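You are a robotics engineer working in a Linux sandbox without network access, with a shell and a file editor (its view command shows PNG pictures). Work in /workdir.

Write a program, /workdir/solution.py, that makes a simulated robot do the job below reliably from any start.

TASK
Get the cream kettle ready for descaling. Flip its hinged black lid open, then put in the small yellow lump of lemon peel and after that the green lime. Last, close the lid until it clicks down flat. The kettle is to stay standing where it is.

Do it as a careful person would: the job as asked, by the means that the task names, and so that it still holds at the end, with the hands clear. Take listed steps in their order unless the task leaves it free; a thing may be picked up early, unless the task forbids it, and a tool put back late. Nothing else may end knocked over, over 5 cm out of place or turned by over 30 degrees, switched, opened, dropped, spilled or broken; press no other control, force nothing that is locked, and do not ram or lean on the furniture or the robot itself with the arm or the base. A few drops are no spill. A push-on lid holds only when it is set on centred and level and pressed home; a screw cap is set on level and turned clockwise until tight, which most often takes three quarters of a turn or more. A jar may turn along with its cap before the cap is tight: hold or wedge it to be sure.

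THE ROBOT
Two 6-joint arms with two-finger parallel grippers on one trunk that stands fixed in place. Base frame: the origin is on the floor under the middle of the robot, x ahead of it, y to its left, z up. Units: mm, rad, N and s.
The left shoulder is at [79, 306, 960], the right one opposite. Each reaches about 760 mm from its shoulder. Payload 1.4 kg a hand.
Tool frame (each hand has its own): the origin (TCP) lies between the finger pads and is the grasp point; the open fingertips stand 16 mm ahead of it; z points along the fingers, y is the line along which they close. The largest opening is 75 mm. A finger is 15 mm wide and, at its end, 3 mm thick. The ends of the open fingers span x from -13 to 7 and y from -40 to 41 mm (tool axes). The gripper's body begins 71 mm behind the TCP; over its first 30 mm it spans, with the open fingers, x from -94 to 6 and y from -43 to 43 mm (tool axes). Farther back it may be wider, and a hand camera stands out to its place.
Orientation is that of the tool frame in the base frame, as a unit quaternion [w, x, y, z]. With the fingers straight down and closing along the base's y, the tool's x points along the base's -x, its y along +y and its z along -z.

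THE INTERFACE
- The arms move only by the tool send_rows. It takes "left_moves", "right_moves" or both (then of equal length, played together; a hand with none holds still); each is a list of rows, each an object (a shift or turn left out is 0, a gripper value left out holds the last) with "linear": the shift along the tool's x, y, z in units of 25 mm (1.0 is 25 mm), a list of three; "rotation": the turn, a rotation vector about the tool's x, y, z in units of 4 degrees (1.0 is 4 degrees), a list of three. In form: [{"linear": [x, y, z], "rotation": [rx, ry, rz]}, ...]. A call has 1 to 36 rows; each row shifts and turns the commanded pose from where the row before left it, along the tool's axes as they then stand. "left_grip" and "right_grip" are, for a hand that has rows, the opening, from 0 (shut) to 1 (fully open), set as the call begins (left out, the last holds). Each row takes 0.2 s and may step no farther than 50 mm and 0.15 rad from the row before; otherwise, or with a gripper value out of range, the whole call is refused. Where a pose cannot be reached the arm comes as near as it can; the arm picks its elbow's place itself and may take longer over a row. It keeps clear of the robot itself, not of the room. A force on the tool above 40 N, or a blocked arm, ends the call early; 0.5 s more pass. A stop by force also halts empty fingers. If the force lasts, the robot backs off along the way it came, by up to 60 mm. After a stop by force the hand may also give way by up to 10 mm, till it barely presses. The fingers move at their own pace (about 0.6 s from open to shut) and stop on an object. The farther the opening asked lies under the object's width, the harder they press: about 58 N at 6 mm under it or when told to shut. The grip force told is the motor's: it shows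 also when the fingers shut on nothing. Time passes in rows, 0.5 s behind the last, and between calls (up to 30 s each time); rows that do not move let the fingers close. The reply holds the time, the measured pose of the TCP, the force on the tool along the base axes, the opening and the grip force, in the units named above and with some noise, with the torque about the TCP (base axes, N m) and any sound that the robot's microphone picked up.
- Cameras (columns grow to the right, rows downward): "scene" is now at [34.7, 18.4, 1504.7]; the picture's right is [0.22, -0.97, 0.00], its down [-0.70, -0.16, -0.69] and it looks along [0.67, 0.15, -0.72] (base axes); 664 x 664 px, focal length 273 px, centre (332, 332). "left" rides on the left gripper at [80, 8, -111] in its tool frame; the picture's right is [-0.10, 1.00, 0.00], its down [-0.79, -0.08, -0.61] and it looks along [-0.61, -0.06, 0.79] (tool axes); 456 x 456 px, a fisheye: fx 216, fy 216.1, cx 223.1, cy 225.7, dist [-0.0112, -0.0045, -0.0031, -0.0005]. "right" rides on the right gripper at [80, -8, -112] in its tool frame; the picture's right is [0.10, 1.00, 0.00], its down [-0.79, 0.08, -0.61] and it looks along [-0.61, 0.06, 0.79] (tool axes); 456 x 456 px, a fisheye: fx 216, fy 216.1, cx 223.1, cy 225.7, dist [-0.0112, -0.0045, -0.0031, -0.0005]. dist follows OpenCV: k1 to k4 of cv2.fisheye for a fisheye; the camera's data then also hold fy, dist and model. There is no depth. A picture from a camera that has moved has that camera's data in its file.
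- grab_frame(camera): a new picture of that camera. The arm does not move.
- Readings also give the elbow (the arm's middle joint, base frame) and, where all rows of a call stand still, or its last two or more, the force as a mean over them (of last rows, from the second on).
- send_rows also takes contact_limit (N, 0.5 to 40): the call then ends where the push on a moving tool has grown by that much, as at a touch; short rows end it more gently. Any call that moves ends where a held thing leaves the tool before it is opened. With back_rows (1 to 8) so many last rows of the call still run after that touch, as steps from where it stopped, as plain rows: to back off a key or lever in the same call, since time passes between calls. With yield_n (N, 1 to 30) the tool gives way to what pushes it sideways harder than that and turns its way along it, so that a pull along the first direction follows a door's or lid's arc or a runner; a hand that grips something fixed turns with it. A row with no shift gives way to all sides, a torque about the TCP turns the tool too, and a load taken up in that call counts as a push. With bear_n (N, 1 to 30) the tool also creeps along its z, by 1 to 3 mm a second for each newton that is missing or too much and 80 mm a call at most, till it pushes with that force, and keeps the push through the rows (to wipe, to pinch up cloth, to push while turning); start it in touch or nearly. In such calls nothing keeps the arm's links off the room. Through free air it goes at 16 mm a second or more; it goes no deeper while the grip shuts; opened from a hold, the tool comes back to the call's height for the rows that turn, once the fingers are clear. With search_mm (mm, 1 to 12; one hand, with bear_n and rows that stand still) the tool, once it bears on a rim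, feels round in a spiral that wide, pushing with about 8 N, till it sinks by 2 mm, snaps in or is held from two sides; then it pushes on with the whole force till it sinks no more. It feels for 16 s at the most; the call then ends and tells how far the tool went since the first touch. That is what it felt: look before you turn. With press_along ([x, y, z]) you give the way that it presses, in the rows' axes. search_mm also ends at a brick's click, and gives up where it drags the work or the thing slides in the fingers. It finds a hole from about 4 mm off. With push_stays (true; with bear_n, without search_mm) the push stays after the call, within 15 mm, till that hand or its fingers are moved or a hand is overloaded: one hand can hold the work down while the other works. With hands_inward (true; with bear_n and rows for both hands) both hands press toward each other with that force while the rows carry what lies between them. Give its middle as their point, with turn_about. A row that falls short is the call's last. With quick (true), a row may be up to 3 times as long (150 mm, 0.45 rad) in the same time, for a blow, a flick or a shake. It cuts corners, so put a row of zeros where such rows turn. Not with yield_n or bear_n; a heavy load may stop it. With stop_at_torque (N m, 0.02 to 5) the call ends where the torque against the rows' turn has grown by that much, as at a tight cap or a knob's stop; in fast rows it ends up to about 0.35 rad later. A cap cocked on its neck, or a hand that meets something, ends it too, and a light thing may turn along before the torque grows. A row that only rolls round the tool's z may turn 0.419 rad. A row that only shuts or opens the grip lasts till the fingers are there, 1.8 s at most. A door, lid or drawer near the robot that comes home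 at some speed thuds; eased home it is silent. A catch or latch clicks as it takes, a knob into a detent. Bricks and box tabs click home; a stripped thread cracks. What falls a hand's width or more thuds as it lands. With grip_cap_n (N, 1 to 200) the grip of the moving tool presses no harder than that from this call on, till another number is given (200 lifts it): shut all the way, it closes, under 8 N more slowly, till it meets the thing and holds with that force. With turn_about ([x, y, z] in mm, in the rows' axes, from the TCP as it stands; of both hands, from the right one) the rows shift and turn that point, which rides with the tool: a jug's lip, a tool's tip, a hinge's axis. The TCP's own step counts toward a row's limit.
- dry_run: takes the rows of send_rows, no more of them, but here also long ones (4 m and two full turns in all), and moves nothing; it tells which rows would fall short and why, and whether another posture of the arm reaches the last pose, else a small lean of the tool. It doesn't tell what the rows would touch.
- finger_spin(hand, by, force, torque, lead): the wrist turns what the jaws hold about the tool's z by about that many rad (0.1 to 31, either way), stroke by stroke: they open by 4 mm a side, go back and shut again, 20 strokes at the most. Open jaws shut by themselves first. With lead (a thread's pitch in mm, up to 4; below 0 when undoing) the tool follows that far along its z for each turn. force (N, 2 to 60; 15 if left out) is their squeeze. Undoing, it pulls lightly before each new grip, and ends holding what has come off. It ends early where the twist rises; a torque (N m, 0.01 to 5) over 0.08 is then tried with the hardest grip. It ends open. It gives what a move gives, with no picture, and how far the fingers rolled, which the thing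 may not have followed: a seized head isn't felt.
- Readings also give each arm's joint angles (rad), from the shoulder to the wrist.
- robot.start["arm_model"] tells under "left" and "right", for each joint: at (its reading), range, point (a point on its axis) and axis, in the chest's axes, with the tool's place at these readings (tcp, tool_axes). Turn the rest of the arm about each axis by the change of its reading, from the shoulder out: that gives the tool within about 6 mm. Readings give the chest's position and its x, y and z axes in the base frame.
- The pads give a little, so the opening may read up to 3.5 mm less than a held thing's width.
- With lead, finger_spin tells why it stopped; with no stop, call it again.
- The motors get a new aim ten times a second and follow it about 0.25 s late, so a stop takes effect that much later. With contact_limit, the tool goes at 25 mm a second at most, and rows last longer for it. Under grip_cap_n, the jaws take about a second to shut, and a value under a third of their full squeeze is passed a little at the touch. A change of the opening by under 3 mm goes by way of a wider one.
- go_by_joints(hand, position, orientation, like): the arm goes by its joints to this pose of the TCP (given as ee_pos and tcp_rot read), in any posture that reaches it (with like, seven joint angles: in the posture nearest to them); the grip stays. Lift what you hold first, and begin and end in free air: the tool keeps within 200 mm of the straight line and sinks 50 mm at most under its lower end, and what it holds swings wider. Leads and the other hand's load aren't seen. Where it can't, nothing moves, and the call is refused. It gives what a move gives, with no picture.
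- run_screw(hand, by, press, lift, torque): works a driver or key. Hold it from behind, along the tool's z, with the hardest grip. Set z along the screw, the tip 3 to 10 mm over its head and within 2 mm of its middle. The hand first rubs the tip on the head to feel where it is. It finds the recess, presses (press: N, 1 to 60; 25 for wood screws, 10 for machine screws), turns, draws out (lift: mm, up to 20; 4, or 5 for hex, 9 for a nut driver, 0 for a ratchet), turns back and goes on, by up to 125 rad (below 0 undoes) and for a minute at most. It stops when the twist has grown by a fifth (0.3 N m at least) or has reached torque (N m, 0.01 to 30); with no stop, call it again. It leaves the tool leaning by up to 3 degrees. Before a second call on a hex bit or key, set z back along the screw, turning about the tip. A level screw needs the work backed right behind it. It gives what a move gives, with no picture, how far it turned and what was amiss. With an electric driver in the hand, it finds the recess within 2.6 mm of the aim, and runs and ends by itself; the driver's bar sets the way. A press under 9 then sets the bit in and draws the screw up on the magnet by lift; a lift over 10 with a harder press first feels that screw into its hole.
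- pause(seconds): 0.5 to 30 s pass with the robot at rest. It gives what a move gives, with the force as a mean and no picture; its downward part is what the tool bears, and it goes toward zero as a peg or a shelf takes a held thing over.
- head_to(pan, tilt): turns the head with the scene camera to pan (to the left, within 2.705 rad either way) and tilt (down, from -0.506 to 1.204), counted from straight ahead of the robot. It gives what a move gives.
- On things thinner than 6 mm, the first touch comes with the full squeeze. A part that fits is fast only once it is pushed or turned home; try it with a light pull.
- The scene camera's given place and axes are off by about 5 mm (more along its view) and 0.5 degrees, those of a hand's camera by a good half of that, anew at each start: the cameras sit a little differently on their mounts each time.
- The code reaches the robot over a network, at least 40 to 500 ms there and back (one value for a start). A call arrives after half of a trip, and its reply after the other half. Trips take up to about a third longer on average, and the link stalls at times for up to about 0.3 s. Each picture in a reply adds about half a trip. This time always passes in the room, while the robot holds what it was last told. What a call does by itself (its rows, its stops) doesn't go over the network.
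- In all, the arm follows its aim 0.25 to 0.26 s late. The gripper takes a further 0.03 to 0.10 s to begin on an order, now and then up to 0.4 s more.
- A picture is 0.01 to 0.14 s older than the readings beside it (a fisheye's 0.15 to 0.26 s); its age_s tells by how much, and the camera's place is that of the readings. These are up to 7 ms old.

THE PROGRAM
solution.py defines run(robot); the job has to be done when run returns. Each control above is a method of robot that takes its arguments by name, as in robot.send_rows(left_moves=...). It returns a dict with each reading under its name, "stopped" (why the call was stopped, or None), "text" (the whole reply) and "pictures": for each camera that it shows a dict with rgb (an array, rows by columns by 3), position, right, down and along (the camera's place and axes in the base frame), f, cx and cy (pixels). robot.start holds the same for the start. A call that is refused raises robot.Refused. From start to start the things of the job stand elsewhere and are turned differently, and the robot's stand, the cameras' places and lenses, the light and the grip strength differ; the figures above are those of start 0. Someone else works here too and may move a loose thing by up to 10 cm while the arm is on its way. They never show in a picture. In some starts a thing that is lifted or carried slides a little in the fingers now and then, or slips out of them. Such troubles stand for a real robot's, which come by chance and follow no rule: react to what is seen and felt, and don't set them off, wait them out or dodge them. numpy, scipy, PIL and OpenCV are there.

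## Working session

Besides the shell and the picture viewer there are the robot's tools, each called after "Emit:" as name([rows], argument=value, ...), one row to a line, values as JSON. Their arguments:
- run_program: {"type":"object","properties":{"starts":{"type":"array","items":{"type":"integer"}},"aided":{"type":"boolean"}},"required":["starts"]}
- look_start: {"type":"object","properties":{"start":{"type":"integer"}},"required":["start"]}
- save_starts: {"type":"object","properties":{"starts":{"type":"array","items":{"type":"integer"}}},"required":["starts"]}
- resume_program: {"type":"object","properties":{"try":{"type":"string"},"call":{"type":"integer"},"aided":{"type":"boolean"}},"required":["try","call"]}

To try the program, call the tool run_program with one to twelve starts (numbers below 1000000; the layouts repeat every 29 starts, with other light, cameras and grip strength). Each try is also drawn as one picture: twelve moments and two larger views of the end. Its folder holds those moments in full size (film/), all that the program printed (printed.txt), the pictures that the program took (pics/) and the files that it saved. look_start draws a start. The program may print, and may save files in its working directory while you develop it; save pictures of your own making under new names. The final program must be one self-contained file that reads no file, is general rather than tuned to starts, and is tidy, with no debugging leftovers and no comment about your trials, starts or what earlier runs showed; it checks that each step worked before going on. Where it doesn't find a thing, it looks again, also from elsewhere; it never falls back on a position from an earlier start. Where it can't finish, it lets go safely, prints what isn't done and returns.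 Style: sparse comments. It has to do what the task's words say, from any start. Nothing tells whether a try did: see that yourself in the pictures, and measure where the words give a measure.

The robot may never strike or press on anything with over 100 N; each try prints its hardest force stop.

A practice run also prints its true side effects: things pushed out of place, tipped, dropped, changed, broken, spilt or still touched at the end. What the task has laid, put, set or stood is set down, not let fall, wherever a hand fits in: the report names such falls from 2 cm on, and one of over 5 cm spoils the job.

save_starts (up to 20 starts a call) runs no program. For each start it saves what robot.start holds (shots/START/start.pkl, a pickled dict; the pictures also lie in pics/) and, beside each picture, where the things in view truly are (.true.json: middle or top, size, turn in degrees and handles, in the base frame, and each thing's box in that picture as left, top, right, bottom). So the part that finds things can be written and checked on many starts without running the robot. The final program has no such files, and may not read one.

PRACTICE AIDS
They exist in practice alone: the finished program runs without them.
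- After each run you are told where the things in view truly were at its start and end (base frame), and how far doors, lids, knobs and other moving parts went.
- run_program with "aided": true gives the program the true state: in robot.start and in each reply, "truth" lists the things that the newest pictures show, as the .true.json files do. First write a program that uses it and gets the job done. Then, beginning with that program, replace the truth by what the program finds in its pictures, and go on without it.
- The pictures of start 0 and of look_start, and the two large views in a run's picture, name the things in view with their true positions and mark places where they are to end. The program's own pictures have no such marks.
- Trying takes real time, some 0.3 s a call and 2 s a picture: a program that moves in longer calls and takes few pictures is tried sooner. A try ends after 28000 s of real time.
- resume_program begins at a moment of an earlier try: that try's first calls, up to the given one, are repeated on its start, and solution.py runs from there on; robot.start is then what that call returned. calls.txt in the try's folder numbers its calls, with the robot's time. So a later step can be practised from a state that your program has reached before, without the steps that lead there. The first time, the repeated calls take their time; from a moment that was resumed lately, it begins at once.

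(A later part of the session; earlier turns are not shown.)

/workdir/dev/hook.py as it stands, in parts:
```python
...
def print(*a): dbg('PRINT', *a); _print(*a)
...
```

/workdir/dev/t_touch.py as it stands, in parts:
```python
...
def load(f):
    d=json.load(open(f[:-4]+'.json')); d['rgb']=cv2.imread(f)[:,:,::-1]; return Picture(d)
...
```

```bash
cd /workdir; cat src/a_head.py src/c_plan.py; cat build.sh
```

```text
"""Open the kettle's lid, put in the lemon peel and then the lime, and close the lid."""
import itertools

import cv2
import numpy as np
from scipy.spatial.transform import Rotation

# Lengths are in mm and angles in rad.
DEG = np.pi / 180
UP = np.array([0.0, 0.0, 1.0])
COUNTER = 914.0

# The kettle in its own frame: origin under the body's axis, x toward the handle.
HINGE = np.array([61.7, 0.0, 200.0])
KNOB = np.array([-12.8, 0.0, 223.0])
RIM = 198.0
LID_OPEN = 82 * DEG
WALL = np.array([[12, 77.2], [30, 78], [80, 72.6], [115, 68.5], [150, 65], [RIM, 59.1]])
HANDLE = np.insert([[60, 178.5], [80, 180.9], [100, 181.6], [112.7, 174.9], [119.8, 165.3], [122.5, 151.4], [123.4, 130],
                    [124.8, 105], [126.5, 80], [125.1, 63], [114.9, 50.5], [100.6, 44.6], [78.5, 40.2]], 1, 0, axis=1)
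HANDLE_RADIUS = 11.3
SWITCH = np.array([[38, -66, 22], [58, -101, 22]], float)


class Trouble(Exception):
    """A step went wrong and may be tried again."""


def unit(v):
    v = np.asarray(v, float)
    return v / np.linalg.norm(v, axis=-1, keepdims=True)


def norm(v):
    return np.linalg.norm(v, axis=-1)


def turn(vector):
    return Rotation.from_rotvec(vector).as_matrix()


def turn_of(matrix):
    return Rotation.from_matrix(matrix).as_rotvec()


def about(axis, angle):
    """Rotation matrices about axis 0, 1 or 2, for any array of angles."""
    angle = np.asarray(angle, float)
    i, j = (axis + 1) % 3, (axis + 2) % 3
    out = np.zeros(angle.shape + (3, 3))
    out[..., axis, axis] = 1
    out[..., i, i] = out[..., j, j] = np.cos(angle)
    out[..., j, i] = np.sin(angle)
    out[..., i, j] = -np.sin(angle)
    return out


def apply(matrix, v):
    return (matrix @ np.asarray(v, float)[..., None])[..., 0]


def grid(*ranges):
    return [g.ravel() for g in np.meshgrid(*[np.asarray(r, float) for r in ranges], indexing="ij")]


def ring(radius, z, x=0.0, n=48):
    a = np.arange(n) * 2 * np.pi / n
    return np.stack([x + radius * np.cos(a), radius * np.sin(a), np.full(n, float(z))], -1)


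def swung(points, angle):
    """Where points of the shut lid are when it stands open by that angle."""
    return HINGE + apply(about(1, angle), np.asarray(points, float) - HINGE)


class Kettle:
    def __init__(self, foot, yaw, lid=0.0):
        self.foot, self.yaw, self.lid = np.asarray(foot, float), float(yaw), float(lid)
        self.axes = about(2, yaw)

    @property
    def is_open(self):
        return self.lid > LID_OPEN / 2

    def to_base(self, points):
        return self.foot + np.asarray(points, float) @ self.axes.T

    def to_own(self, points):
        return (np.asarray(points, float) - self.foot) @ self.axes


# ---------------------------------------------------------------- the arm's geometry

SIDES = {"left": 1, "right": -1}
UPPER_ARM, FOREARM, FOREARM_BEND, WRIST_LINK = 264.0, np.hypot(245, 60), np.arctan2(60, 245), 74.0
WRIST_TO_TCP = np.array([44.0, 0.0, 166.3])
# Joints: base, shoulder, elbow, wrist pitch, wrist yaw, roll. The elbow and the yaw stay short of their singularities.
LOW = np.array([-1.7, -1.2, 0.0, -1.53, -1.40, -2.05])
HIGH = np.array([1.7, 2.05, 2.9, 1.53, 1.40, 2.05])
STRAIGHTEST = 0.6
STRETCH = np.sqrt(UPPER_ARM ** 2 + FOREARM ** 2 + 2 * UPPER_ARM * FOREARM * np.cos(STRAIGHTEST - FOREARM_BEND))
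LEVEL = np.array([[0.0, 0.0, 1.0], [0.0, 1.0, 0.0], [-1.0, 0.0, 0.0]])
FULL_OPENING = 75.0
FINGER_TAPER = 0.176


def aim(heading, pitch, roll=0.0):
    """Tool axes for fingers that point along a heading, pitched down, and close level unless rolled."""
    return about(2, heading) @ about(1, pitch) @ LEVEL @ about(2, roll)


def root(side):
    return np.array([60.0, 300.0 * SIDES[side], 960.0])


def forward(side, q):
    """The TCP, the tool's axes, and the points along the arm that its links are modelled round."""
    base = about(2, q[..., 0])

    def link(length, angle):
        return length * (base[..., 0] * np.sin(angle)[..., None] + UP * np.cos(angle)[..., None])

    pitch = q[..., 1] + q[..., 2] + q[..., 3]
    elbow = root(side) + 20 * base[..., 0] + link(UPPER_ARM, q[..., 1])
    wrist = elbow + link(FOREARM, q[..., 1] + q[..., 2] - FOREARM_BEND)
    hub = wrist + link(WRIST_LINK, pitch)
    axes = base @ about(1, pitch - np.pi / 2) @ about(2, q[..., 4]) @ LEVEL @ about(2, q[..., 5])
    links = [elbow + (wrist - elbow) * t for t in (0, 0.25, 0.5, 0.75, 1)] + [hub + link(65, pitch - np.pi / 2)]
    return hub + apply(axes, WRIST_TO_TCP), axes, np.stack(links, -2)


def inverse(side, p, axes, twist=0.0):
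    """Joint angles less their twist, and the room left to the nearest limit (100 mm of stretch count as 1 rad)."""
    hub = p - apply(axes, WRIST_TO_TCP) - root(side)
    heading = np.arctan2(hub[..., 1], hub[..., 0])
    local = about(2, -heading) @ axes
    yaw = np.arcsin(np.clip(local[..., 1, 2], -1, 1))
    pitch = (np.arctan2(local[..., 0, 2], local[..., 2, 2]) + 1) % (2 * np.pi) - 1
    roll = np.arctan2(local[..., 1, 0], local[..., 1, 1])
    out = norm(hub[..., :2]) - 20 - WRIST_LINK * np.sin(pitch)
    up = hub[..., 2] - WRIST_LINK * np.cos(pitch)
    span = np.hypot(out, up)
    bend = np.arccos(np.clip((span ** 2 - UPPER_ARM ** 2 - FOREARM ** 2) / (2 * UPPER_ARM * FOREARM), -1, 1))
    shoulder = np.arctan2(out, up) - np.arctan2(FOREARM * np.sin(bend), UPPER_ARM + FOREARM * np.cos(bend))
    elbow = bend + FOREARM_BEND
    q = np.stack([heading, shoulder, elbow, pitch - shoulder - elbow, yaw, roll], -1) - twist
    return q, np.minimum(np.minimum(q - LOW, HIGH - q).min(-1), np.minimum(STRETCH - span, norm(hub[..., :2]) - 70) / 100)


def within_reach(side, p, axes):
    """The same poses, but for those that the arm can't take: they become the nearest in its joints."""
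    q, slack = inverse(side, p, axes)
    q += np.maximum(STRAIGHTEST - q[..., 2:3], 0) * [0, -0.49, 1, -0.51, 0, 0]
    places, turned, _ = forward(side, q.clip(LOW + 0.01, HIGH - 0.01))
    return np.where((slack < 0.01)[:, None], places, p), np.where((slack < 0.01)[:, None, None], turned, axes)


def hand_balls(side, opening):
    """Balls (x, y, z, radius) in the tool frame: the fingertips first, the camera last."""
    finger = [(4, 1.5, 13, 3), (-5, 1.5, 13, 3), (3.5, 3, 3, 4), (-12, 3, 3, 4), (2, 5, -10, 6), (-22, 5, -10, 6),
              (0, 8, -25, 8.5), (-16, 8, -25, 8.5), (-32, 8, -25, 8.5), (-2, 11, -42, 11), (-26, 11, -42, 11),
              (-50, 11, -42, 11), (1, 19, -56, 10), (-25, 19, -56, 10), (-50, 19, -56, 10), (-72, 19, -56, 10)]
    balls = [(x, s * (opening / 2 + y), z, r) for x, y, z, r in finger for s in (1, -1)]
    balls += [(x, y, -66, 13) for x in (-4, -44, -82) for y in (-33, 0, 33)]
    balls += [(-44, 0, z, 33) for z in (-100, -135, -170)]
    balls += [(x, SIDES[side] * x / 10, -111, 7) for x in (0, 16, 32, 48, 64)] + [(84, SIDES[side] * 8, -113, 14)]
    return np.array(balls, float)


def arm_balls(side, q, opening, load=None):
    """Centres and radii of balls that fill the hand, the forearm and what the hand carries."""
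    p, axes, links = forward(side, q)
    hand = hand_balls(side, opening)
    if load is not None:
        hand = np.vstack([hand, load])
    centres = p[..., None, :] + hand[:, :3] @ np.swapaxes(axes, -1, -2)
    return np.concatenate([centres, links], -2), np.concatenate([hand[:, 3], [45, 40, 38, 38, 45, 45]])


# ---------------------------------------------------------------- what is in the way

def to_segment(points, a, b):
    a, b = np.asarray(a, float), np.asarray(b, float)
    t = np.clip((points - a) @ (b - a) / np.sum((b - a) ** 2), 0, 1)
    return norm(points - a - t[..., None] * (b - a))


def to_solid(sideways, upward):
    return np.hypot(np.maximum(sideways, 0), np.maximum(upward, 0)) + np.minimum(np.maximum(sideways, upward), 0)


def to_kettle(own, lid, knob=True):
    """Distance from points in the kettle's frame; lid is an angle for each set of points, or None for no lid."""
    gaps = [to_solid(norm(own[..., :2]) - wall_at(own[..., 2]), own[..., 2] - RIM),
            to_segment(own, [-52, 0, 165], [-70, 0, 190]) - 10, to_segment(own, *SWITCH) - 20]
    gaps += [to_segment(own, HANDLE[i], HANDLE[j]) - HANDLE_RADIUS - 2 for i, j in ((0, 3), (3, 5), (5, 9), (9, 12))]
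    if lid is not None:
        shut = HINGE + (own - HINGE) @ about(1, lid)
        out = norm(shut[..., :2])
        top = 211.5 - 8 * np.minimum(out / 58, 1) ** 2
        gaps.append(to_solid(np.maximum(out - 59, -42 - shut[..., 0]), np.maximum(shut[..., 2] - top, 193.5 - shut[..., 2])))
        if knob:
            gaps.append(norm(shut - KNOB + [0, 0, 2]) - 12)
    return np.minimum.reduce(gaps)


class Room:
    def __init__(self):
        self.kettle = None
        self.things = {}
        self.posts = []
        self.used_places = []
        self.arms = {}

    def off_counter(self, points):
        """How far points lie outside the span of what was seen standing on the counter."""
        known, ways = np.array([*self.kettle.to_base(ring(65, 0, n=12)), *self.used_places]), ring(1, 0)
        return np.maximum((points @ ways.T - (known @ ways.T).max(0)).max(-1), 0)

    def postures(self, side, p, axes):
        """The joints' readings that truly bring the hand there, as far as their errors are known, and their slack."""
        return inverse(side, p - self.arms[side].shift, axes, self.arms[side].twist)

    def balls(self, side, q, opening, load=None):
        centres, radii = arm_balls(side, q + self.arms[side].twist, opening, load)
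        return centres + self.arms[side].shift, radii

    def gaps(self, side, q, opening, load=None, lid="as is", knob=True, skip=None, other=True):
        """Free distance round each ball of an arm in the postures q, and its height over the counter."""
        centres, radii = self.balls(side, q, opening, load)
        gaps = np.full(centres.shape[:-1], 300.0)
        if self.kettle is not None:
            lid = self.kettle.lid if isinstance(lid, str) else lid
            gaps = np.minimum(gaps, to_kettle(self.kettle.to_own(centres), lid, knob))
        for name, thing in self.things.items():
            if name != skip:
                gaps = np.minimum(gaps, norm(centres - thing.centre) - thing.size[0] / 2)
        for x, y, radius, top in self.posts:
            gaps = np.minimum(gaps, to_solid(norm(centres[..., :2] - [x, y]) - radius, centres[..., 2] - top))
        gaps = np.minimum(gaps, norm(centres[..., :2]) - 110)
        for arm in self.arms.values():
            if other and arm.side != side and not arm.parked:
                gaps = np.minimum(gaps, to_balls(centres, *arm.balls()))
        return gaps - radii, centres[..., 2] - radii - COUNTER

    def gap(self, *args, **options):
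        return np.minimum(*self.gaps(*args, **options))


def to_balls(points, centres, radii):
    squares = np.sum(points ** 2, -1)[..., None] + np.sum(centres ** 2, -1) - 2 * points @ centres.T
    return (np.sqrt(np.maximum(squares, 0)) - radii).min(-1)


def strain(slack, gap):
    """The cost of coming near a joint's limit or an obstacle."""
    return 6 * np.exp(-np.maximum(slack, -0.3) / 0.07) + 8 * np.exp(-np.maximum(gap, -30) / 7)


class Plan:
    def __init__(self, cost=np.inf, **parts):
        self.cost = cost
        self.__dict__.update(parts)


def cheapest(plans):
    return min(list(plans) + [Plan()], key=lambda plan: plan.cost)


def rank(room, side, p, axes, cost, gap_of, limit=np.inf):
    """Adds the strain to the cost of each sequence of poses; it is infinite where the arm can't go."""
    q, slack = room.postures(side, p, axes)
    slack = slack.min(1)
    rough = np.where(slack > 0.02, cost + strain(slack, 300.0), np.inf)
    total = np.full(len(cost), np.inf)
    order = np.argsort(rough)
    for rows in np.array_split(order, len(order) // 250 + 1):
        rows = rows[rough[rows] < min(total.min(), limit)]
        if len(rows) == 0:
            break
        gap = gap_of(q[rows])
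        total[rows] = np.where(gap > 2, cost[rows] + strain(slack[rows], gap), np.inf)
    return total


def plan_route(room, side, start, end, opening, load):
    """Postures from start to end that keep clear of everything, and keep a load over the counter if they can."""
    rng = np.random.default_rng(0)
    ends = room.gap(side, np.array([start, end]), opening, load).min(-1)
    tucked = np.array([0, -0.45, 1.5, 0.9, 0, 0])
    plan = Plan()
    for count, corners in ((1, 0), (180, 1), (360, 2)):
        way = np.tile(np.linspace(start, end, corners + 2), (count, 1, 1))
        if corners:
            inner = way[:, 1:-1]
            inner[..., 1:4] += (tucked[1:4] - inner[..., 1:4]) * rng.uniform(0, 1, (count, corners, 1)) ** 2
            inner += rng.normal(size=inner.shape) * [0.2, 0.15, 0.25, 0.25, 0.2, 0.2]
            way[:, 1:-1] = inner.clip(LOW + [0, 0, 0.7, 0.1, 0.1, 0.1], HIGH - 0.1)
        legs = [np.linspace(way[:, i], way[:, i + 1], 40 // (corners + 1), endpoint=False, axis=1) for i in range(corners + 1)]
        q = np.concatenate(legs + [way[:, -1:]], 1)
        p, axes, _ = forward(side, q)
        slack = inverse(side, p, axes)[1]
        gap = np.concatenate([room.gap(side, part, opening, load).min(-1) for part in np.array_split(q, count // 30 + 1)])
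        wanted = np.minimum(np.minimum(ends[0] - 4 + 0.15 * norm(p - p[:, :1]), ends[1] - 4 + 0.15 * norm(p - p[:, -1:])), 40)
        lack = (wanted - gap).max(1)
        safe = (lack <= 0) if corners < 2 else gap.min(1) > min(ends.min() - 4, 12)
        safe &= slack.min(1) > min(slack[0, 0], slack[0, -1], 0.05) - 0.02
        cost = norm(np.diff(way, axis=1)).sum(1) + 0.15 * np.maximum(lack, 0)
        if load is not None:
            cost += np.sum(room.off_counter(p[:, 1:]) * norm(np.diff(p, axis=1)), 1) / 12000
        best = np.argmin(np.where(safe, cost, np.inf))
        if safe[best]:
            plan = cheapest([plan, Plan(cost[best], corners=way[best])])
            if load is None:
                break
    return plan


def plan_escape(room, side, p, axes, opening, load):
    """A short straight move, backward or upward, that takes the hand clear of what it is near."""
    ways = np.array([-70 * axes[:, 2] + 20 * UP, 60 * UP - 30 * axes[:, 2], -60 * axes[:, 2], 40 * UP, -35 * axes[:, 2], 0 * UP])
    places = p + ways[:, None] * np.array([0.25, 0.5, 0.75, 1])[:, None]
    q, slack = room.postures(side, places, np.broadcast_to(axes, places.shape + (3,)))
    gap = room.gap(side, q, opening, load).min(-1).clip(None, 30)
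    return places[np.argmax(np.where(slack.min(1) > 0, gap.sum(1) + 3 * gap.min(1), -1e3 - norm(ways))), -1], axes


# ---------------------------------------------------------------- plans for the lid

KNOB_IN_HAND = np.array([1.0, 0.0, 7.0])
KNOB_OPENING = 52.0
BACK_OFF = np.array([-18.0, 0.0, -65.0])
PUSH_TIP = np.array([-4.0, 0.0, 16.0])


def knob_poses(kettle, heading, first, last, end, angles):
    """Hand poses that hold the knob at these lid angles; the hand's pitch to the lid goes from first to last."""
    heading, first, last = (np.asarray(v, float)[..., None] for v in (heading, first, last))
    angles = np.asarray(angles, float)
    axes = kettle.axes @ about(1, angles) @ aim(heading, first + (last - first) * np.clip(angles / end, 0, 1))
    return kettle.to_base(swung(KNOB, angles)) - apply(axes, KNOB_IN_HAND), axes


def plan_knob(room, side, end, headings=np.arange(0, 360, 7.5)):
    """A hold on the knob that turns the lid between shut and the angle end."""
    heading, first, change = grid(np.asarray(headings) * DEG, np.arange(10, 46, 5) * DEG,
                                  np.array([-40, -30, -20, -10, 0, 15, 30, 45, 60, 75]) * DEG)
    heading, first, last = (v[first + change > -1e-6] for v in (heading, first, first + change))
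    angles = np.array([0, 0.3, 0.65, 1.03, 0, 1]) * end
    p, axes = knob_poses(room.kettle, heading, first, last, end, angles)
    p[:, 4:] += apply(axes[:, 4:], BACK_OFF)

    def gap_of(q):
        gap = room.gap(side, q, KNOB_OPENING, lid=angles, knob=False, other=False)
        return gap[..., 22:].min((1, 2))

    cost = rank(room, side, p, axes, 1.5 * np.abs(last - first) + 2 * (first - 25 * DEG) ** 2, gap_of)
    best = np.argmin(cost)
    return Plan(cost[best], side=side, hold=(heading[best], first[best], last[best], end))


def under_lid(angles, sideways=0.0):
    """The place on the lid's underside that a fingertip pushes or carries, in the kettle's frame."""
    reach = np.interp(angles, [25 * DEG, 45 * DEG], [86, 72])
    return swung(np.stack(np.broadcast_arrays(HINGE[0] - reach, sideways, 194), -1), angles)


def push_poses(kettle, axes, sideways, angles):
    axes = np.repeat((kettle.axes @ axes)[..., None, :, :], len(angles), -3)
    return kettle.to_base(under_lid(np.asarray(angles, float), sideways)) - apply(axes, PUSH_TIP), axes


def plan_two_hands(room, lifter):
    """One hand lifts the lid half by its knob; the other then pushes it up from below."""
    pusher, sign = ("right", -1) if lifter == "left" else ("left", 1)
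    heading, pitch, roll = grid(np.arange(-75, 26, 10) * sign * DEG, np.arange(-5, 26, 5) * DEG, np.arange(-80, 81, 20) * DEG)
    turned = aim(heading, pitch, roll)
    plan = Plan()
    for handover, lift_heading in itertools.product(np.array([42, 36, 30, 27, 24]) * DEG, range(15, 91, 15)):
        lift = plan_knob(room, lifter, handover, [sign * lift_heading])
        lift.cost += 4 * (42 * DEG - handover)
        if lift.cost >= min(plan.cost, 9):
            continue
        p, axes = knob_poses(room.kettle, *lift.hold, [handover] * 2)
        p[1] += axes[1] @ BACK_OFF
        centres, radii = room.balls(lifter, room.postures(lifter, p, axes)[0], KNOB_OPENING)
        centres, radii = centres.reshape(-1, 3), np.tile(radii, 2)
        entry = max(handover - 14 * DEG, 0.58 * handover)
        angles = np.array([entry, entry, handover - 3 * DEG, 62 * DEG, 86 * DEG])
        p, axes = push_poses(room.kettle, turned, sign * 12, angles)
        p[:, 0] -= 75 * axes[:, 0, :, 2]

        def gap_of(q):
            free = room.gap(pusher, q, 0, lid=None, other=False).min((1, 2))
            lid = room.gap(pusher, q, 0, lid=np.maximum(angles, handover), other=False)
            balls, sizes = room.balls(pusher, q[:, :3], 0)
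            apart = (to_balls(balls, centres, radii) - sizes)[..., 12:].min((1, 2))
            return np.minimum.reduce([free + 3, lid[:, :2].min((1, 2)) + 3, lid[..., 18:].min((1, 2)) + 8, apart - 12])

        cost = rank(room, pusher, p, axes, lift.cost + 0.3 * np.abs(roll) + 0.3 * np.abs(heading), gap_of, limit=plan.cost)
        best = np.argmin(cost)
        plan = cheapest([plan, Plan(cost[best], lift=lift, side=pusher, axes=turned[best], sideways=sign * 12, entry=entry)])
    return plan


def hook_poses(kettle, heading, pitch):
    """The open fingers go round the standing lid's side edge; the far one tips it, the near one lets it down."""
    heading, pitch = np.broadcast_arrays(heading, pitch)
    axes = aim(heading, pitch)
    ahead, sign = axes[..., 2], np.sign(heading)[..., None]
    inward = axes[..., 1] * sign
    edge = swung([0, 0, 202], kettle.lid) - sign * [0, 58, 0]
    depth = np.minimum(FULL_OPENING * np.tan(np.abs(heading)) - 24 / np.cos(heading), 42)[..., None]
    round_edge = edge + inward * (FULL_OPENING / 2 - 10) + ahead * (depth - 16)
    near_tip = inward * FULL_OPENING / 2 + ahead * 16 - 7 * axes[..., 0]
    far_finger_clear = (-sign * 67 + inward * FULL_OPENING / 2 - ahead * 16) * [0, 1, 0]
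    way = [round_edge - 85 * ahead, round_edge, round_edge - [36, 0, 0]]
    way += [(under_lid(a * DEG) - near_tip) * [1, 0, 1] + far_finger_clear for a in (47, 34, 21)]
    way += [way[-1] - [22, 0, 0] - 45 * ahead * [1, 1, 0]]
    return kettle.to_base(np.stack(way, -2)), np.repeat((kettle.axes @ axes)[..., None, :, :], len(way), -3)


def plan_hook(room, side):
    heading, pitch = grid(np.array([-60, -55, -50, -45, -40, 40, 45, 50, 55, 60]) * DEG, np.array([3, 8, 13]) * DEG)
    p, axes = hook_poses(room.kettle, heading, pitch)

    def gap_of(q):
        return room.gap(side, q, FULL_OPENING, lid=None, other=False).min((1, 2))

    cost = rank(room, side, p, axes, 2 * np.abs(np.abs(heading) - 50 * DEG), gap_of)
    best = np.argmin(cost)
    return Plan(cost[best], side=side, hook=(heading[best], pitch[best]))


def plan_press(room, side):
    """Shut fingers that come down on the knob."""
    heading, pitch = grid(np.arange(-80, 81, 10) * DEG, np.arange(10, 46, 5) * DEG)
    axes = np.repeat(aim(heading, pitch)[:, None], 2, 1)
    p = room.kettle.to_base(KNOB + [[0, 0, 45], [0, 0, 4]]) - apply(axes, [7, 0, 13])

    def gap_of(q):
        return room.gap(side, q, 10, lid=0.0, knob=False, other=False)[..., 22:].min((1, 2))

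    cost = rank(room, side, p, axes, (pitch - 25 * DEG) ** 2, gap_of)
    best = np.argmin(cost)
    return Plan(cost[best], side=side, p=p[best], axes=axes[best, 0])


# ---------------------------------------------------------------- plans for the fruit

# Where between the pads a fruit is best held (tool frame). The peel is a dome and is safe only by its foot.
HOLDS = {PEEL: np.array([[3.5, 0, 11.5]]), LIME: np.array([[-1.0, 0, 3], [0, 0, 9]])}


def grasp_point(thing, axes, held, opening):
    """The TCP that has the fruit between the pads, raised as far as the fingertips must clear the counter."""
    p = thing.centre - apply(axes, held)
    corners = np.array([(x, way * (opening / 2 + 2), 15.5) for x in (7.5, -7.5) for way in (1, -1)])
    lowest = (axes[..., 2, :] @ corners.T).min(-1) + p[..., 2]
    return p + UP * np.maximum(COUNTER + 1.2 - lowest, 0)[..., None]


def hover_over(p, axes):
    return p - 60 * axes[..., 2] + 22 * UP


def plan_pick(room, side, thing):
    name = thing.name
    toward = np.arctan2(*(thing.centre - root(side))[1::-1])
    plans = []
    for tight, held in itertools.product((False, True), HOLDS[name]):
        opening = min(thing.size[0] + (9 if tight else 20), FULL_OPENING)
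        heading, pitch, roll = grid(toward + np.array([-75, -60, -45, -30, -20, -10, 0, 10, 20, 30, 45, 60, 75]) * DEG,
                                    np.array([21, 24, 27, 30, 33, 36, 39, 42, 46, 50, 56, 62, 70, 80]) * DEG,
                                    np.array([-60, -45, -35, -25, -15, -8, 0, 8, 15, 25, 35, 45, 60]) * DEG)
        axes = aim(heading, pitch, roll)
        p = grasp_point(thing, axes, held, opening)
        raised = (p + axes @ held - thing.centre)[:, 2]
        closing = axes[:, :, 1]
        lengthwise = (closing[:, :2] @ [np.cos(thing.yaw), np.sin(thing.yaw)]) ** 2 * (name == LIME)
        cost = ((20 if name == PEEL else 6) * closing[:, 2] ** 2 + 0.5 * lengthwise + 0.8 * (pitch - 62 * DEG) ** 2
                + 0.2 * (heading - toward) ** 2 + 0.06 * raised ** 2 + 0.6 * tight + 0.5 * (held[2] > HOLDS[name][0, 2]))
        cost[raised > 6] = np.inf

        def gap_of(q):
            free, above = room.gaps(side, q, opening, skip=name, other=False)
            return np.minimum(free.min((1, 2)), above[..., 22:].min((1, 2)) + 2)

        way = np.stack([p, (p + hover_over(p, axes)) / 2, hover_over(p, axes)], 1)
        cost = rank(room, side, way, np.repeat(axes[:, None], 3, 1), cost, gap_of)
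        best = np.argmin(cost)
        plans.append(Plan(cost[best], side=side, p=p[best], axes=axes[best], hover=way[best, 2], opening=opening))
    return cheapest(plans)


def plan_drag(room, side, thing):
    """The open hand lies on its side, and the back of its lower finger draws a fruit nearer."""
    toward = np.arctan2(*(thing.centre - root(side))[1::-1])
    heading, pitch, roll, overlap = grid(toward + np.arange(-30, 31, 6) * DEG, np.arange(8, 41, 3) * DEG,
                                         [-np.pi / 2, np.pi / 2], [6, 10, 14, 18, 22, 26])
    axes = aim(heading, pitch, roll)
    down, ahead = axes[:, :, 1] * -np.sign(axes[:, 2, 1:2]), axes[:, :, 2]
    radius = thing.size[1] / 2
    middle = thing.centre * [1, 1, 0] + (COUNTER + thing.size[2] - radius) * UP
    touch = middle - radius * unit(down + FINGER_TAPER * ahead)
    p = touch - down * (FULL_OPENING / 2 + 3 + FINGER_TAPER * overlap[:, None]) + ahead * (overlap[:, None] - 16)
    back = -unit(ahead * [1, 1, 0])
    pull = back * 2 * overlap[:, None]
    way = np.stack([p + 8 * UP, p + pull, p + 25 * back + 45 * UP], 1)

    def gap_of(q):
        free, above = room.gaps(side, q, FULL_OPENING, skip=thing.name, other=False)
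        return np.minimum(free.min((1, 2)), above[..., 22:].min((1, 2)) + 2)

    cost = 40 / overlap + 6 * (pitch - 35 * DEG) ** 2 + (heading - toward) ** 2
    cost = rank(room, side, way, np.repeat(axes[:, None], 3, 1), cost, gap_of)
    best = np.argmin(cost)
    return Plan(cost[best], side=side, p=p[best], axes=axes[best], hover=way[best, 2], opening=FULL_OPENING, pull=pull[best])


def plan_relay(room, name):
    """A free place on the counter that both hands reach."""
    places = np.stack(grid(range(300, 800, 12), range(-400, 400, 12), [COUNTER + WAIST[name]]), -1)
    places = places[room.off_counter(places) == 0]
    gaps = [to_kettle(room.kettle.to_own(places), None)]
    gaps += [norm(places - thing.centre) for thing in room.things.values() if thing.name != name]
    farthest = np.max([norm(places - root(side)) for side in SIDES], 0)
    plans = []
    for place in places[np.argsort(farthest + 3 * np.maximum(100 - np.min(gaps, 0), 0))[:40:5]]:
        spot = Thing(name, place)
        plans.append(Plan(sum(plan_pick(room, side, spot).cost for side in SIDES), spot=spot))
    return cheapest(plans)


def drop_poses(kettle, place, axes, held):
    """The way in: beside the mouth, over it and down to the place (kettle frame) where the fruit is let go."""
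    end = kettle.to_base(place) - apply(axes, held)
    over = end + UP * np.maximum(RIM + 50 - place[..., 2:], 0)
    back = unit(axes[..., 2] * [1, 1, 0])
    way = np.stack([over - 100 * back + 10 * UP, over - 50 * back + 5 * UP, over, end], -2)
    return way, np.repeat(axes[..., None, :, :], 4, -3)


def plan_drop(room, side, load, width):
    """How to hold the fruit (load: its place in the hand and its radius) as low over the mouth as the hand gets."""
    toward = np.arctan2(*(room.kettle.foot - root(side))[1::-1])
    heading, pitch, roll, spot = grid(toward + np.arange(-78, 79, 6) * DEG, np.array([-10, 0, 8, 16, 24, 32, 40, 48]) * DEG,
                                      np.array([-60, -45, -30, -15, 0, 15, 30, 45, 60]) * DEG, range(5))
    spots = np.array([[-4, 0], [-12, 0], [-20, 0], [-14, 14], [-14, -14]], float)[spot.astype(int)]
    axes = aim(heading, pitch, roll)
    opening = min(width + 11, FULL_OPENING)

    def gap_of(q):
        gap = room.gap(side, q, opening, other=False).min((1, 2))
        return np.minimum(gap, room.gap(side, q[:, :3], 0, load=load, other=False)[..., -7].min(1))

    plan = Plan()
    for height in (14, 24, 36, 50, 70, 90, 110, 122, 135):
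        place = np.column_stack([spots, np.full(len(spots), RIM + height)])
        cost = height / 45 + 2.5 * roll ** 2 + norm(spots) ** 2 * (1 + height / 50) * load[3] / 27000
        cost = rank(room, side, *drop_poses(room.kettle, place, axes, load[:3]), cost, gap_of, limit=plan.cost)
        best = np.argmin(cost)
        plan = cheapest([plan, Plan(cost[best], side=side, place=place[best], axes=axes[best], opening=opening)])
    return plan


def plan_views(room, side):
    """Poses from which a hand's camera sees the counter beside and behind the kettle."""
    views = []
    for ahead, aside, heading in ((-60, 230, -15), (60, 210, -40)):
        x, y, z, pitch = grid([0, -40, -80, -120], [0, 50, 100], [110, 150, 190], np.array([35, 45, 55]) * DEG)
        p = room.kettle.foot + np.stack([ahead + x, (aside + y) * SIDES[side], z], -1)
        axes = aim(heading * DEG * SIDES[side], pitch)
        cost = rank(room, side, p[:, None], axes[:, None], (y - x - z) / 100 - pitch,
                    lambda q: room.gap(side, q, FULL_OPENING, other=False).min((1, 2)) - 25)
        if cost.min() < np.inf:
            views.append((p[np.argmin(cost)], axes[np.argmin(cost)]))
    return views


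#!/bin/bash
# build.sh [final | VERBOSE LOOKS [extra.py]]
cd /workdir
python3 - "$@" <<'PY'
import sys,re
parts=[open('src/'+f).read().strip('\n') for f in ('a_head.py','b_vision.py','b2_things.py','c_plan.py','d_arm.py','e_job.py')]
s='\n\n\n'.join(parts)+'\n'
if sys.argv[1:2]==['final']:
    s=''.join(l for l in s.splitlines(True) if '#DEV' not in l)
else:
    a=sys.argv[1:]+['0','0']
    if len(sys.argv)>3: s+='\n'+open(sys.argv[3]).read()
    s+=open('dev/hook.py').read()+f'VERBOSE={a[0]}\nLOOKS={a[1]}\n'
open('solution.py','w').write(s);compile(s,'solution.py','exec');print(len(s.splitlines()),'lines')
PY
```

```bash
cd /workdir; cat src/d_arm.py
```

```text
# ---------------------------------------------------------------- moving an arm

PARKED = np.array([0.7, -0.1, 1.6, 1.1, 0.0, 0.0])
# Friction keeps each moving joint about this far behind its aim.
TRAIL = np.array([2.0, 5.5, 5.5, 7.5, 4.5, 5.5]) / 1000
REST = {"linear": [0.0, 0.0, 0.0]}


def in_steps(pose, way, step):
    for p, axes in way:
        shift, swing = p - pose[0], turn_of(axes @ pose[1].T)
        count = int(max(norm(shift) / step, norm(swing) / 0.145)) + 1
        for share in np.arange(1, count + 1) / count:
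            yield pose[0] + share * shift, turn(share * swing) @ pose[1]
        pose = p, axes


class Arm:
    """Takes true poses, and allows for the error of its readings and for its lag behind the command."""

    def __init__(self, robot, side, room):
        self.robot, self.side, self.room = robot, side, room
        self.twist, self.shift, self.lead, self.lag = np.zeros(6), np.zeros(3), np.zeros(6), np.zeros(6)
        self.load, self.parked, self.in_step, self.heard = None, False, True, ""
        self.read(robot.start)
        self.command, self.goal = self.reading, self.joints
        self.matches, self.mount = [], np.zeros(3)
        if side in robot.start["pictures"]:
            self.find_mount(Picture(robot.start["pictures"][side]))

    def read(self, reply):
        w, x, y, z = reply[f"{self.side}_tcp_rot"]
        self.reading = np.array(reply[f"{self.side}_ee_pos"], float), Rotation.from_quat([x, y, z, w]).as_matrix()
        self.joints = inverse(self.side, *self.reading)[0]
        self.width = reply[f"{self.side}_grip_width"]
        self.heard += str(reply.get("heard") or "")

    def pose_at(self, joints):
        p, axes, _ = forward(self.side, joints + self.twist)
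        return p + self.shift, axes

    @property
    def pose(self):
        return self.pose_at(self.joints)

    def learn(self, p, axes):
        """Takes the hand's true pose. The turn is put down to twisted wrist joints, and the rest to a shift."""
        for _ in range(3):
            now = self.pose[1]
            hinges = turn_of(self.pose_at(self.joints + 1e-3 * np.eye(6)[3:])[1] @ now.T) / 1e-3
            self.twist[3:] += np.linalg.solve(hinges @ hinges.T + 0.02 * np.eye(3),
                                              hinges @ turn_of(axes @ now.T) - 0.02 * self.twist[3:])
        self.shift += p - self.pose[0]

    def forget(self, share):
        self.twist, self.shift = (1 - share) * self.twist, (1 - share) * self.shift

    def balls(self):
        return self.room.balls(self.side, self.joints, self.width, self.load)

    def find_mount(self, picture):
        """Learns from the first few pictures of the open fingers how far the camera sits off its given place."""
        if self.load is None and self.width > 45 and len(self.matches) < 4:
            self.matches.append(match_fingers(picture, *self.reading, self.width))
            scores = np.mean(self.matches, 0)
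            weights = np.exp((scores - scores.max()) / 0.025)
            self.mount = weights @ MOUNT_SHIFTS / weights.sum()
            dbg("mount", self.side, self.mount, scores.max())  #DEV

    def look(self):
        picture = Picture(self.robot.grab_frame(camera=self.side)["pictures"][self.side])
        self.find_mount(picture)
        picture.position += self.reading[1] @ self.mount
        picture.carry(self.reading, self.pose)
        for arm in self.room.arms.values():
            centres, radii = arm.balls()
            picture.hide(centres, radii + 3 * (arm is not self))
        return picture

    def play(self, way, rests=1, **options):
        """Commands these poses one after the other, a row each where they are near enough."""
        way = list(way)
        while True:
            way, rows = list(in_steps(self.command, way, 49)), []
            while way and len(rows) < 36 - rests:
                (p, axes), self.command = self.command, way.pop(0)
                rows.append({"linear": (axes.T @ (self.command[0] - p) / 25).tolist(),
                             "rotation": (turn_of(axes.T @ self.command[1]) / (4 * DEG)).tolist()})
            reply = self.robot.send_rows(**{f"{self.side}_moves": rows + [REST] * (0 if way else rests)}, **options)
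            self.read(reply)
            dbg_joints(self, reply)  #DEV
            if reply["stopped"] or any("out of reach" in key for key in reply):
                self.in_step = False
                if rows or reply["stopped"]:
                    self.command, self.lead, self.lag = self.reading, np.zeros(6), np.zeros(6)
            if reply["stopped"]:
                if "left the tool" in reply["stopped"]:
                    self.load = None
                raise Trouble(f"the {self.side} arm was stopped: {reply['stopped']}")
            if not way:
                return

    def grip(self, opening, force=25.0):
        self.play([], rests=2, grip_cap_n=force, **{f"{self.side}_grip": opening / FULL_OPENING})

    def drive(self, postures, **options):
        """Goes through postures, each joint's aim leading it the way that it moves."""
        aims = []
        for before, posture in zip([self.joints, *postures], postures):
            self.lead = np.clip(self.lead + 3 * (posture - before), -TRAIL, TRAIL)
            aims.append(posture + self.lead + self.lag)
        self.goal, self.parked = postures[-1], False
        self.play(zip(*within_reach(self.side, *forward(self.side, np.array(aims))[:2])), **options)

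    def corrected(self, p, axes):
        """The readings that go with true poses. At a joint's limit it gives up on correcting the turn."""
        p = np.reshape(p, (-1, 3))
        axes = np.broadcast_to(axes, (len(p), 3, 3))
        q = self.room.postures(self.side, p, axes)[0]
        read, read_axes, _ = forward(self.side, q)
        places, swings = p + read - self.pose_at(q)[0], turn_of(read_axes @ np.swapaxes(axes, 1, 2))
        for share in (1, 0.7, 0.35, 0):
            turned = turn(share * swings) @ axes
            if inverse(self.side, places, turned)[1].min() > 0.01:
                break
        return places, turned

    def reaches(self, p, axes):
        return inverse(self.side, *self.corrected(p, axes))[1].min() > -0.015

    def follow(self, p, axes, step=15.0, **options):
        """Goes through one or more poses in straight lines."""
        places, turned = map(np.array, zip(*in_steps(self.reading, zip(*self.corrected(p, axes)), step)))
        self.drive(inverse(self.side, *within_reach(self.side, places, turned))[0], **options)

    def settle(self, p, axes, within=1.5, tries=3, step=15.0):
        self.follow(p, axes, step)
        for count in range(tries + 1):
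            miss = norm(p - self.pose[0])
            dbg("settle", p - self.pose[0])  #DEV
            if miss > (12 if count else 22):
                raise Trouble(f"the {self.side} hand doesn't get to its place")
            if miss < within or count == tries:
                return
            self.lag = np.clip(self.lag + self.goal - self.joints, -0.03, 0.03)
            self.follow(p, axes, step)

    def travel(self, p, axes, opening=None):
        """Goes a long way, round whatever is in the room."""
        options = {} if opening is None else {f"{self.side}_grip": opening / FULL_OPENING}
        end = inverse(self.side, *within_reach(self.side, *self.corrected(p, axes)))[0][0]
        plan = plan_route(self.room, self.side, self.joints, end, max(self.width, opening or 0), self.load)
        if plan.cost == np.inf:
            raise Trouble(f"there is no clear way for the {self.side} arm")
        q = np.concatenate([np.linspace(a, b, 60, endpoint=False) for a, b in zip(plan.corners, plan.corners[1:])] + [[end]])
        places, turned, _ = forward(self.side, q)
        swings = Rotation.from_matrix(np.swapaxes(turned[:-1], 1, 2) @ turned[1:]).magnitude()
        rows = np.concatenate([[0], np.cumsum(np.maximum(norm(np.diff(places, axis=0)) / 36, swings / 0.12))])
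        share = np.linspace(0, 1, int(1.3 * rows[-1]) + 3)[1:, None]
        eased = (share - 0.3 * np.sin(2 * np.pi * share) / (2 * np.pi)) * rows[-1]
        self.lag = np.zeros(6)
        self.drive(np.hstack([np.interp(eased, rows, joint) for joint in q.T]), **options)
        if norm(self.pose[0] - p) > 45:
            raise Trouble(f"the {self.side} hand didn't get there")

    def park(self):
        posture = PARKED * [SIDES[self.side], 1, 1, 1, 1, 1]
        if not self.parked:
            self.travel(*self.pose_at(posture))
            self.parked = True
        if not self.in_step:
            # Rows are relative; after a stop only a move to a given pose makes the command known again.
            p, axes, _ = forward(self.side, posture)
            x, y, z, w = Rotation.from_matrix(axes).as_quat()
            self.read(self.robot.go_by_joints(hand=self.side, position=p.tolist(), orientation=[w, x, y, z]))
            self.command, self.in_step = (p, axes), True
```

```bash
cd /workdir; ls runs/040_start17350/film; for f in 066_right 070_right 081_left 084_left 090_left 093_left; do echo $f; python3 -c "
import json;d=json.load(open('runs/040_start17350/pics/$f.json'));print({k:d[k] for k in d if k in('position','along','age_s')})"; done; cat dev/hook.py | head -80
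```

```text
00_0s.png
01_23s.png
02_53s.png
03_76s.png
04_95s.png
05_122s.png
06_143s.png
07_174s.png
08_216s.png
09_253s.png
10_299s.png
11_344s.png
066_right
{'position': [555.0, -296.1, 965.4], 'along': [0.9854, 0.1673, -0.0289], 'age_s': 0.164}
070_right
{'position': [502.5, -297.6, 1013.1], 'along': [0.9829, 0.1686, -0.0747], 'age_s': 0.161}
081_left
{'position': [393.8, -26.4, 1001.3], 'along': [0.7883, -0.6149, 0.0185], 'age_s': 0.201}
084_left
{'position': [426.6, -39.2, 968.9], 'along': [0.7858, -0.618, 0.0235], 'age_s': 0.189}
090_left
{'position': [445.3, -44.2, 946.9], 'along': [0.7893, -0.6136, 0.023], 'age_s': 0.22}
093_left
{'position': [399.1, -23.4, 989.9], 'along': [0.7894, -0.6137, -0.014], 'age_s': 0.211}


# ---- dev only
import pickle, time, traceback
np.set_printoptions(precision=1, suppress=True, linewidth=200)
_S = dict(truth={}, n=0, t=0, fits=[], calls=0)
def _f(x):
    if isinstance(x, (float, np.floating)): return f"{x:.2f}"
    if isinstance(x, dict): return "{" + " ".join(f"{k}={_f(v)}" for k, v in x.items()) + "}"
    if isinstance(x, (list, tuple)): return "(" + " ".join(map(_f, x)) + ")"
    if isinstance(x, np.ndarray) and x.shape == (3, 3): return _ang(x)
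    if isinstance(x, Plan): return _f(vars(x))
    return str(x)
def _ang(R):
    h = np.arctan2(R[1, 2], R[0, 2]); p = -np.arcsin(R[2, 2]); L = aim(h, p).T @ R
    return "hpr" + str(np.round(np.degrees([h, p, np.arctan2(L[1, 0], L[0, 0])])).astype(int).tolist())
_print = print
def dbg(*a):
    with open('log.txt', 'a') as f: _print(f"[{_S['calls']} {_S['t']:.0f}s]", *map(_f, a), file=f)
def print(*a): dbg('PRINT', *a); _print(*a)
def dbg_plan(p): dbg("plan", p)
def _truth():
    T = _S['truth']; o = ''
    if 'kettle' in T:
        k = T['kettle']; y = k['yaw'] * DEG
        o += f" TRUE foot {np.array(k['centre']) - [31 * np.cos(y), 31 * np.sin(y), 98]} yaw {k['yaw']:.0f}"
    if 'kettle lid' in T: o += f" lid {T['kettle lid']['now']}"
    return o
def dbg_fit(tag, fit):
    dbg(tag, f"q {fit.quality:.2f} shift {fit.x[:3]} turn {fit.x[3:6] / DEG} lid {fit.lid / DEG:.1f}" + _truth())
    if hasattr(fit, 'debug'):
        points, part, pixels, normals, miss, w = fit.debug
        im = cv2.resize(fit.picture.rgb[:, :, ::-1].astype(np.uint8), None, fx=2, fy=2)
        im[cv2.resize(fit.picture.usable, None, fx=2, fy=2) == 0, 0] = 120
        for p, m, ww in zip(pixels, miss, w):
            cv2.circle(im, tuple(int(v) for v in np.round(2 * p + .5)), 1, (0, 255, 0) if abs(m) < 1.3 and ww > .3 else (0, 0, 255), -1)
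        if fit.picture.dist is None:
            c = (2 * pixels.mean(0)).astype(int); im = im[max(c[1] - 250, 0):c[1] + 250, max(c[0] - 250, 0):c[0] + 250]
        else: im = im[::-1, ::-1]
        cv2.imwrite(f"fit_{_S['calls']:03d}.jpg", im)
    _S['fits'].append(dict(call=_S['calls'], tag=tag, kettle=(fit.kettle.foot, fit.kettle.yaw, fit.kettle.lid), pivot=fit.pivot, x=fit.x, spread=fit.spread,
                           data=_S['pic'], usable=np.packbits(fit.picture.usable), truth=dict(_S['truth']), quality=fit.quality))
def dbg_room(r):
    dbg("room", r.kettle.foot, f"yaw {r.kettle.yaw / DEG:.1f}", {n: (t.centre, _S['truth'].get(n, {}).get('centre')) for n, t in r.things.items()})
def dbg_joints(arm, reply):
    _S.setdefault('joints', []).append((_S['calls'], arm.side, inverse(arm.side, *arm.command)[0], inverse(arm.side, *arm.reading)[0], np.array(reply[arm.side + '_joint angles']), arm.command, arm.reading, np.array(reply[arm.side + '_force'])))
def dbg_look(arm, tag):
    if LOOKS: arm.robot.grab_frame(camera=arm.side); dbg(tag, _truth())
class _Spy:
    def __init__(s, r): s.r = r; s.start = r.start; s.Refused = r.Refused
    def __getattr__(s, name):
        def call(**k):
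            o = getattr(s.r, name)(**k); _S['calls'] += 1; _S['t'] = o.get('time', _S['t'])
            if o.get('pictures'):
                _S['pic'] = list(o['pictures'].values())[0]
                for t in o.get('truth') or []: _S['truth'][t['name']] = t
            odd = [key for key in o if 'reach' in key]
            if name == 'send_rows':
                side = 'left' if 'left_moves' in k else 'right'
                if VERBOSE or o['stopped'] or odd or o.get('heard') or side + '_grip' in k:
                    dbg('  ', side, len(k[side + '_moves']), 'rows', np.array(o[side + '_ee_pos']), 'F', np.array(o[side + '_force']), 'w', o[side + '_grip_width'], o.get('heard') or '', o['stopped'] or '', odd or '')
            return o
        return call
_run = run
def run(robot):
    t0 = time.process_time()
    try: _run(_Spy(robot))
    except Exception: print(traceback.format_exc())
    finally:
        pickle.dump(_S['fits'], open('fits.pkl', 'wb')); pickle.dump(_S.get('joints'), open('joints.pkl', 'wb')); print('cpu', round(time.process_time() - t0), 'calls', _S['calls'], 'time', _S['t'])
```

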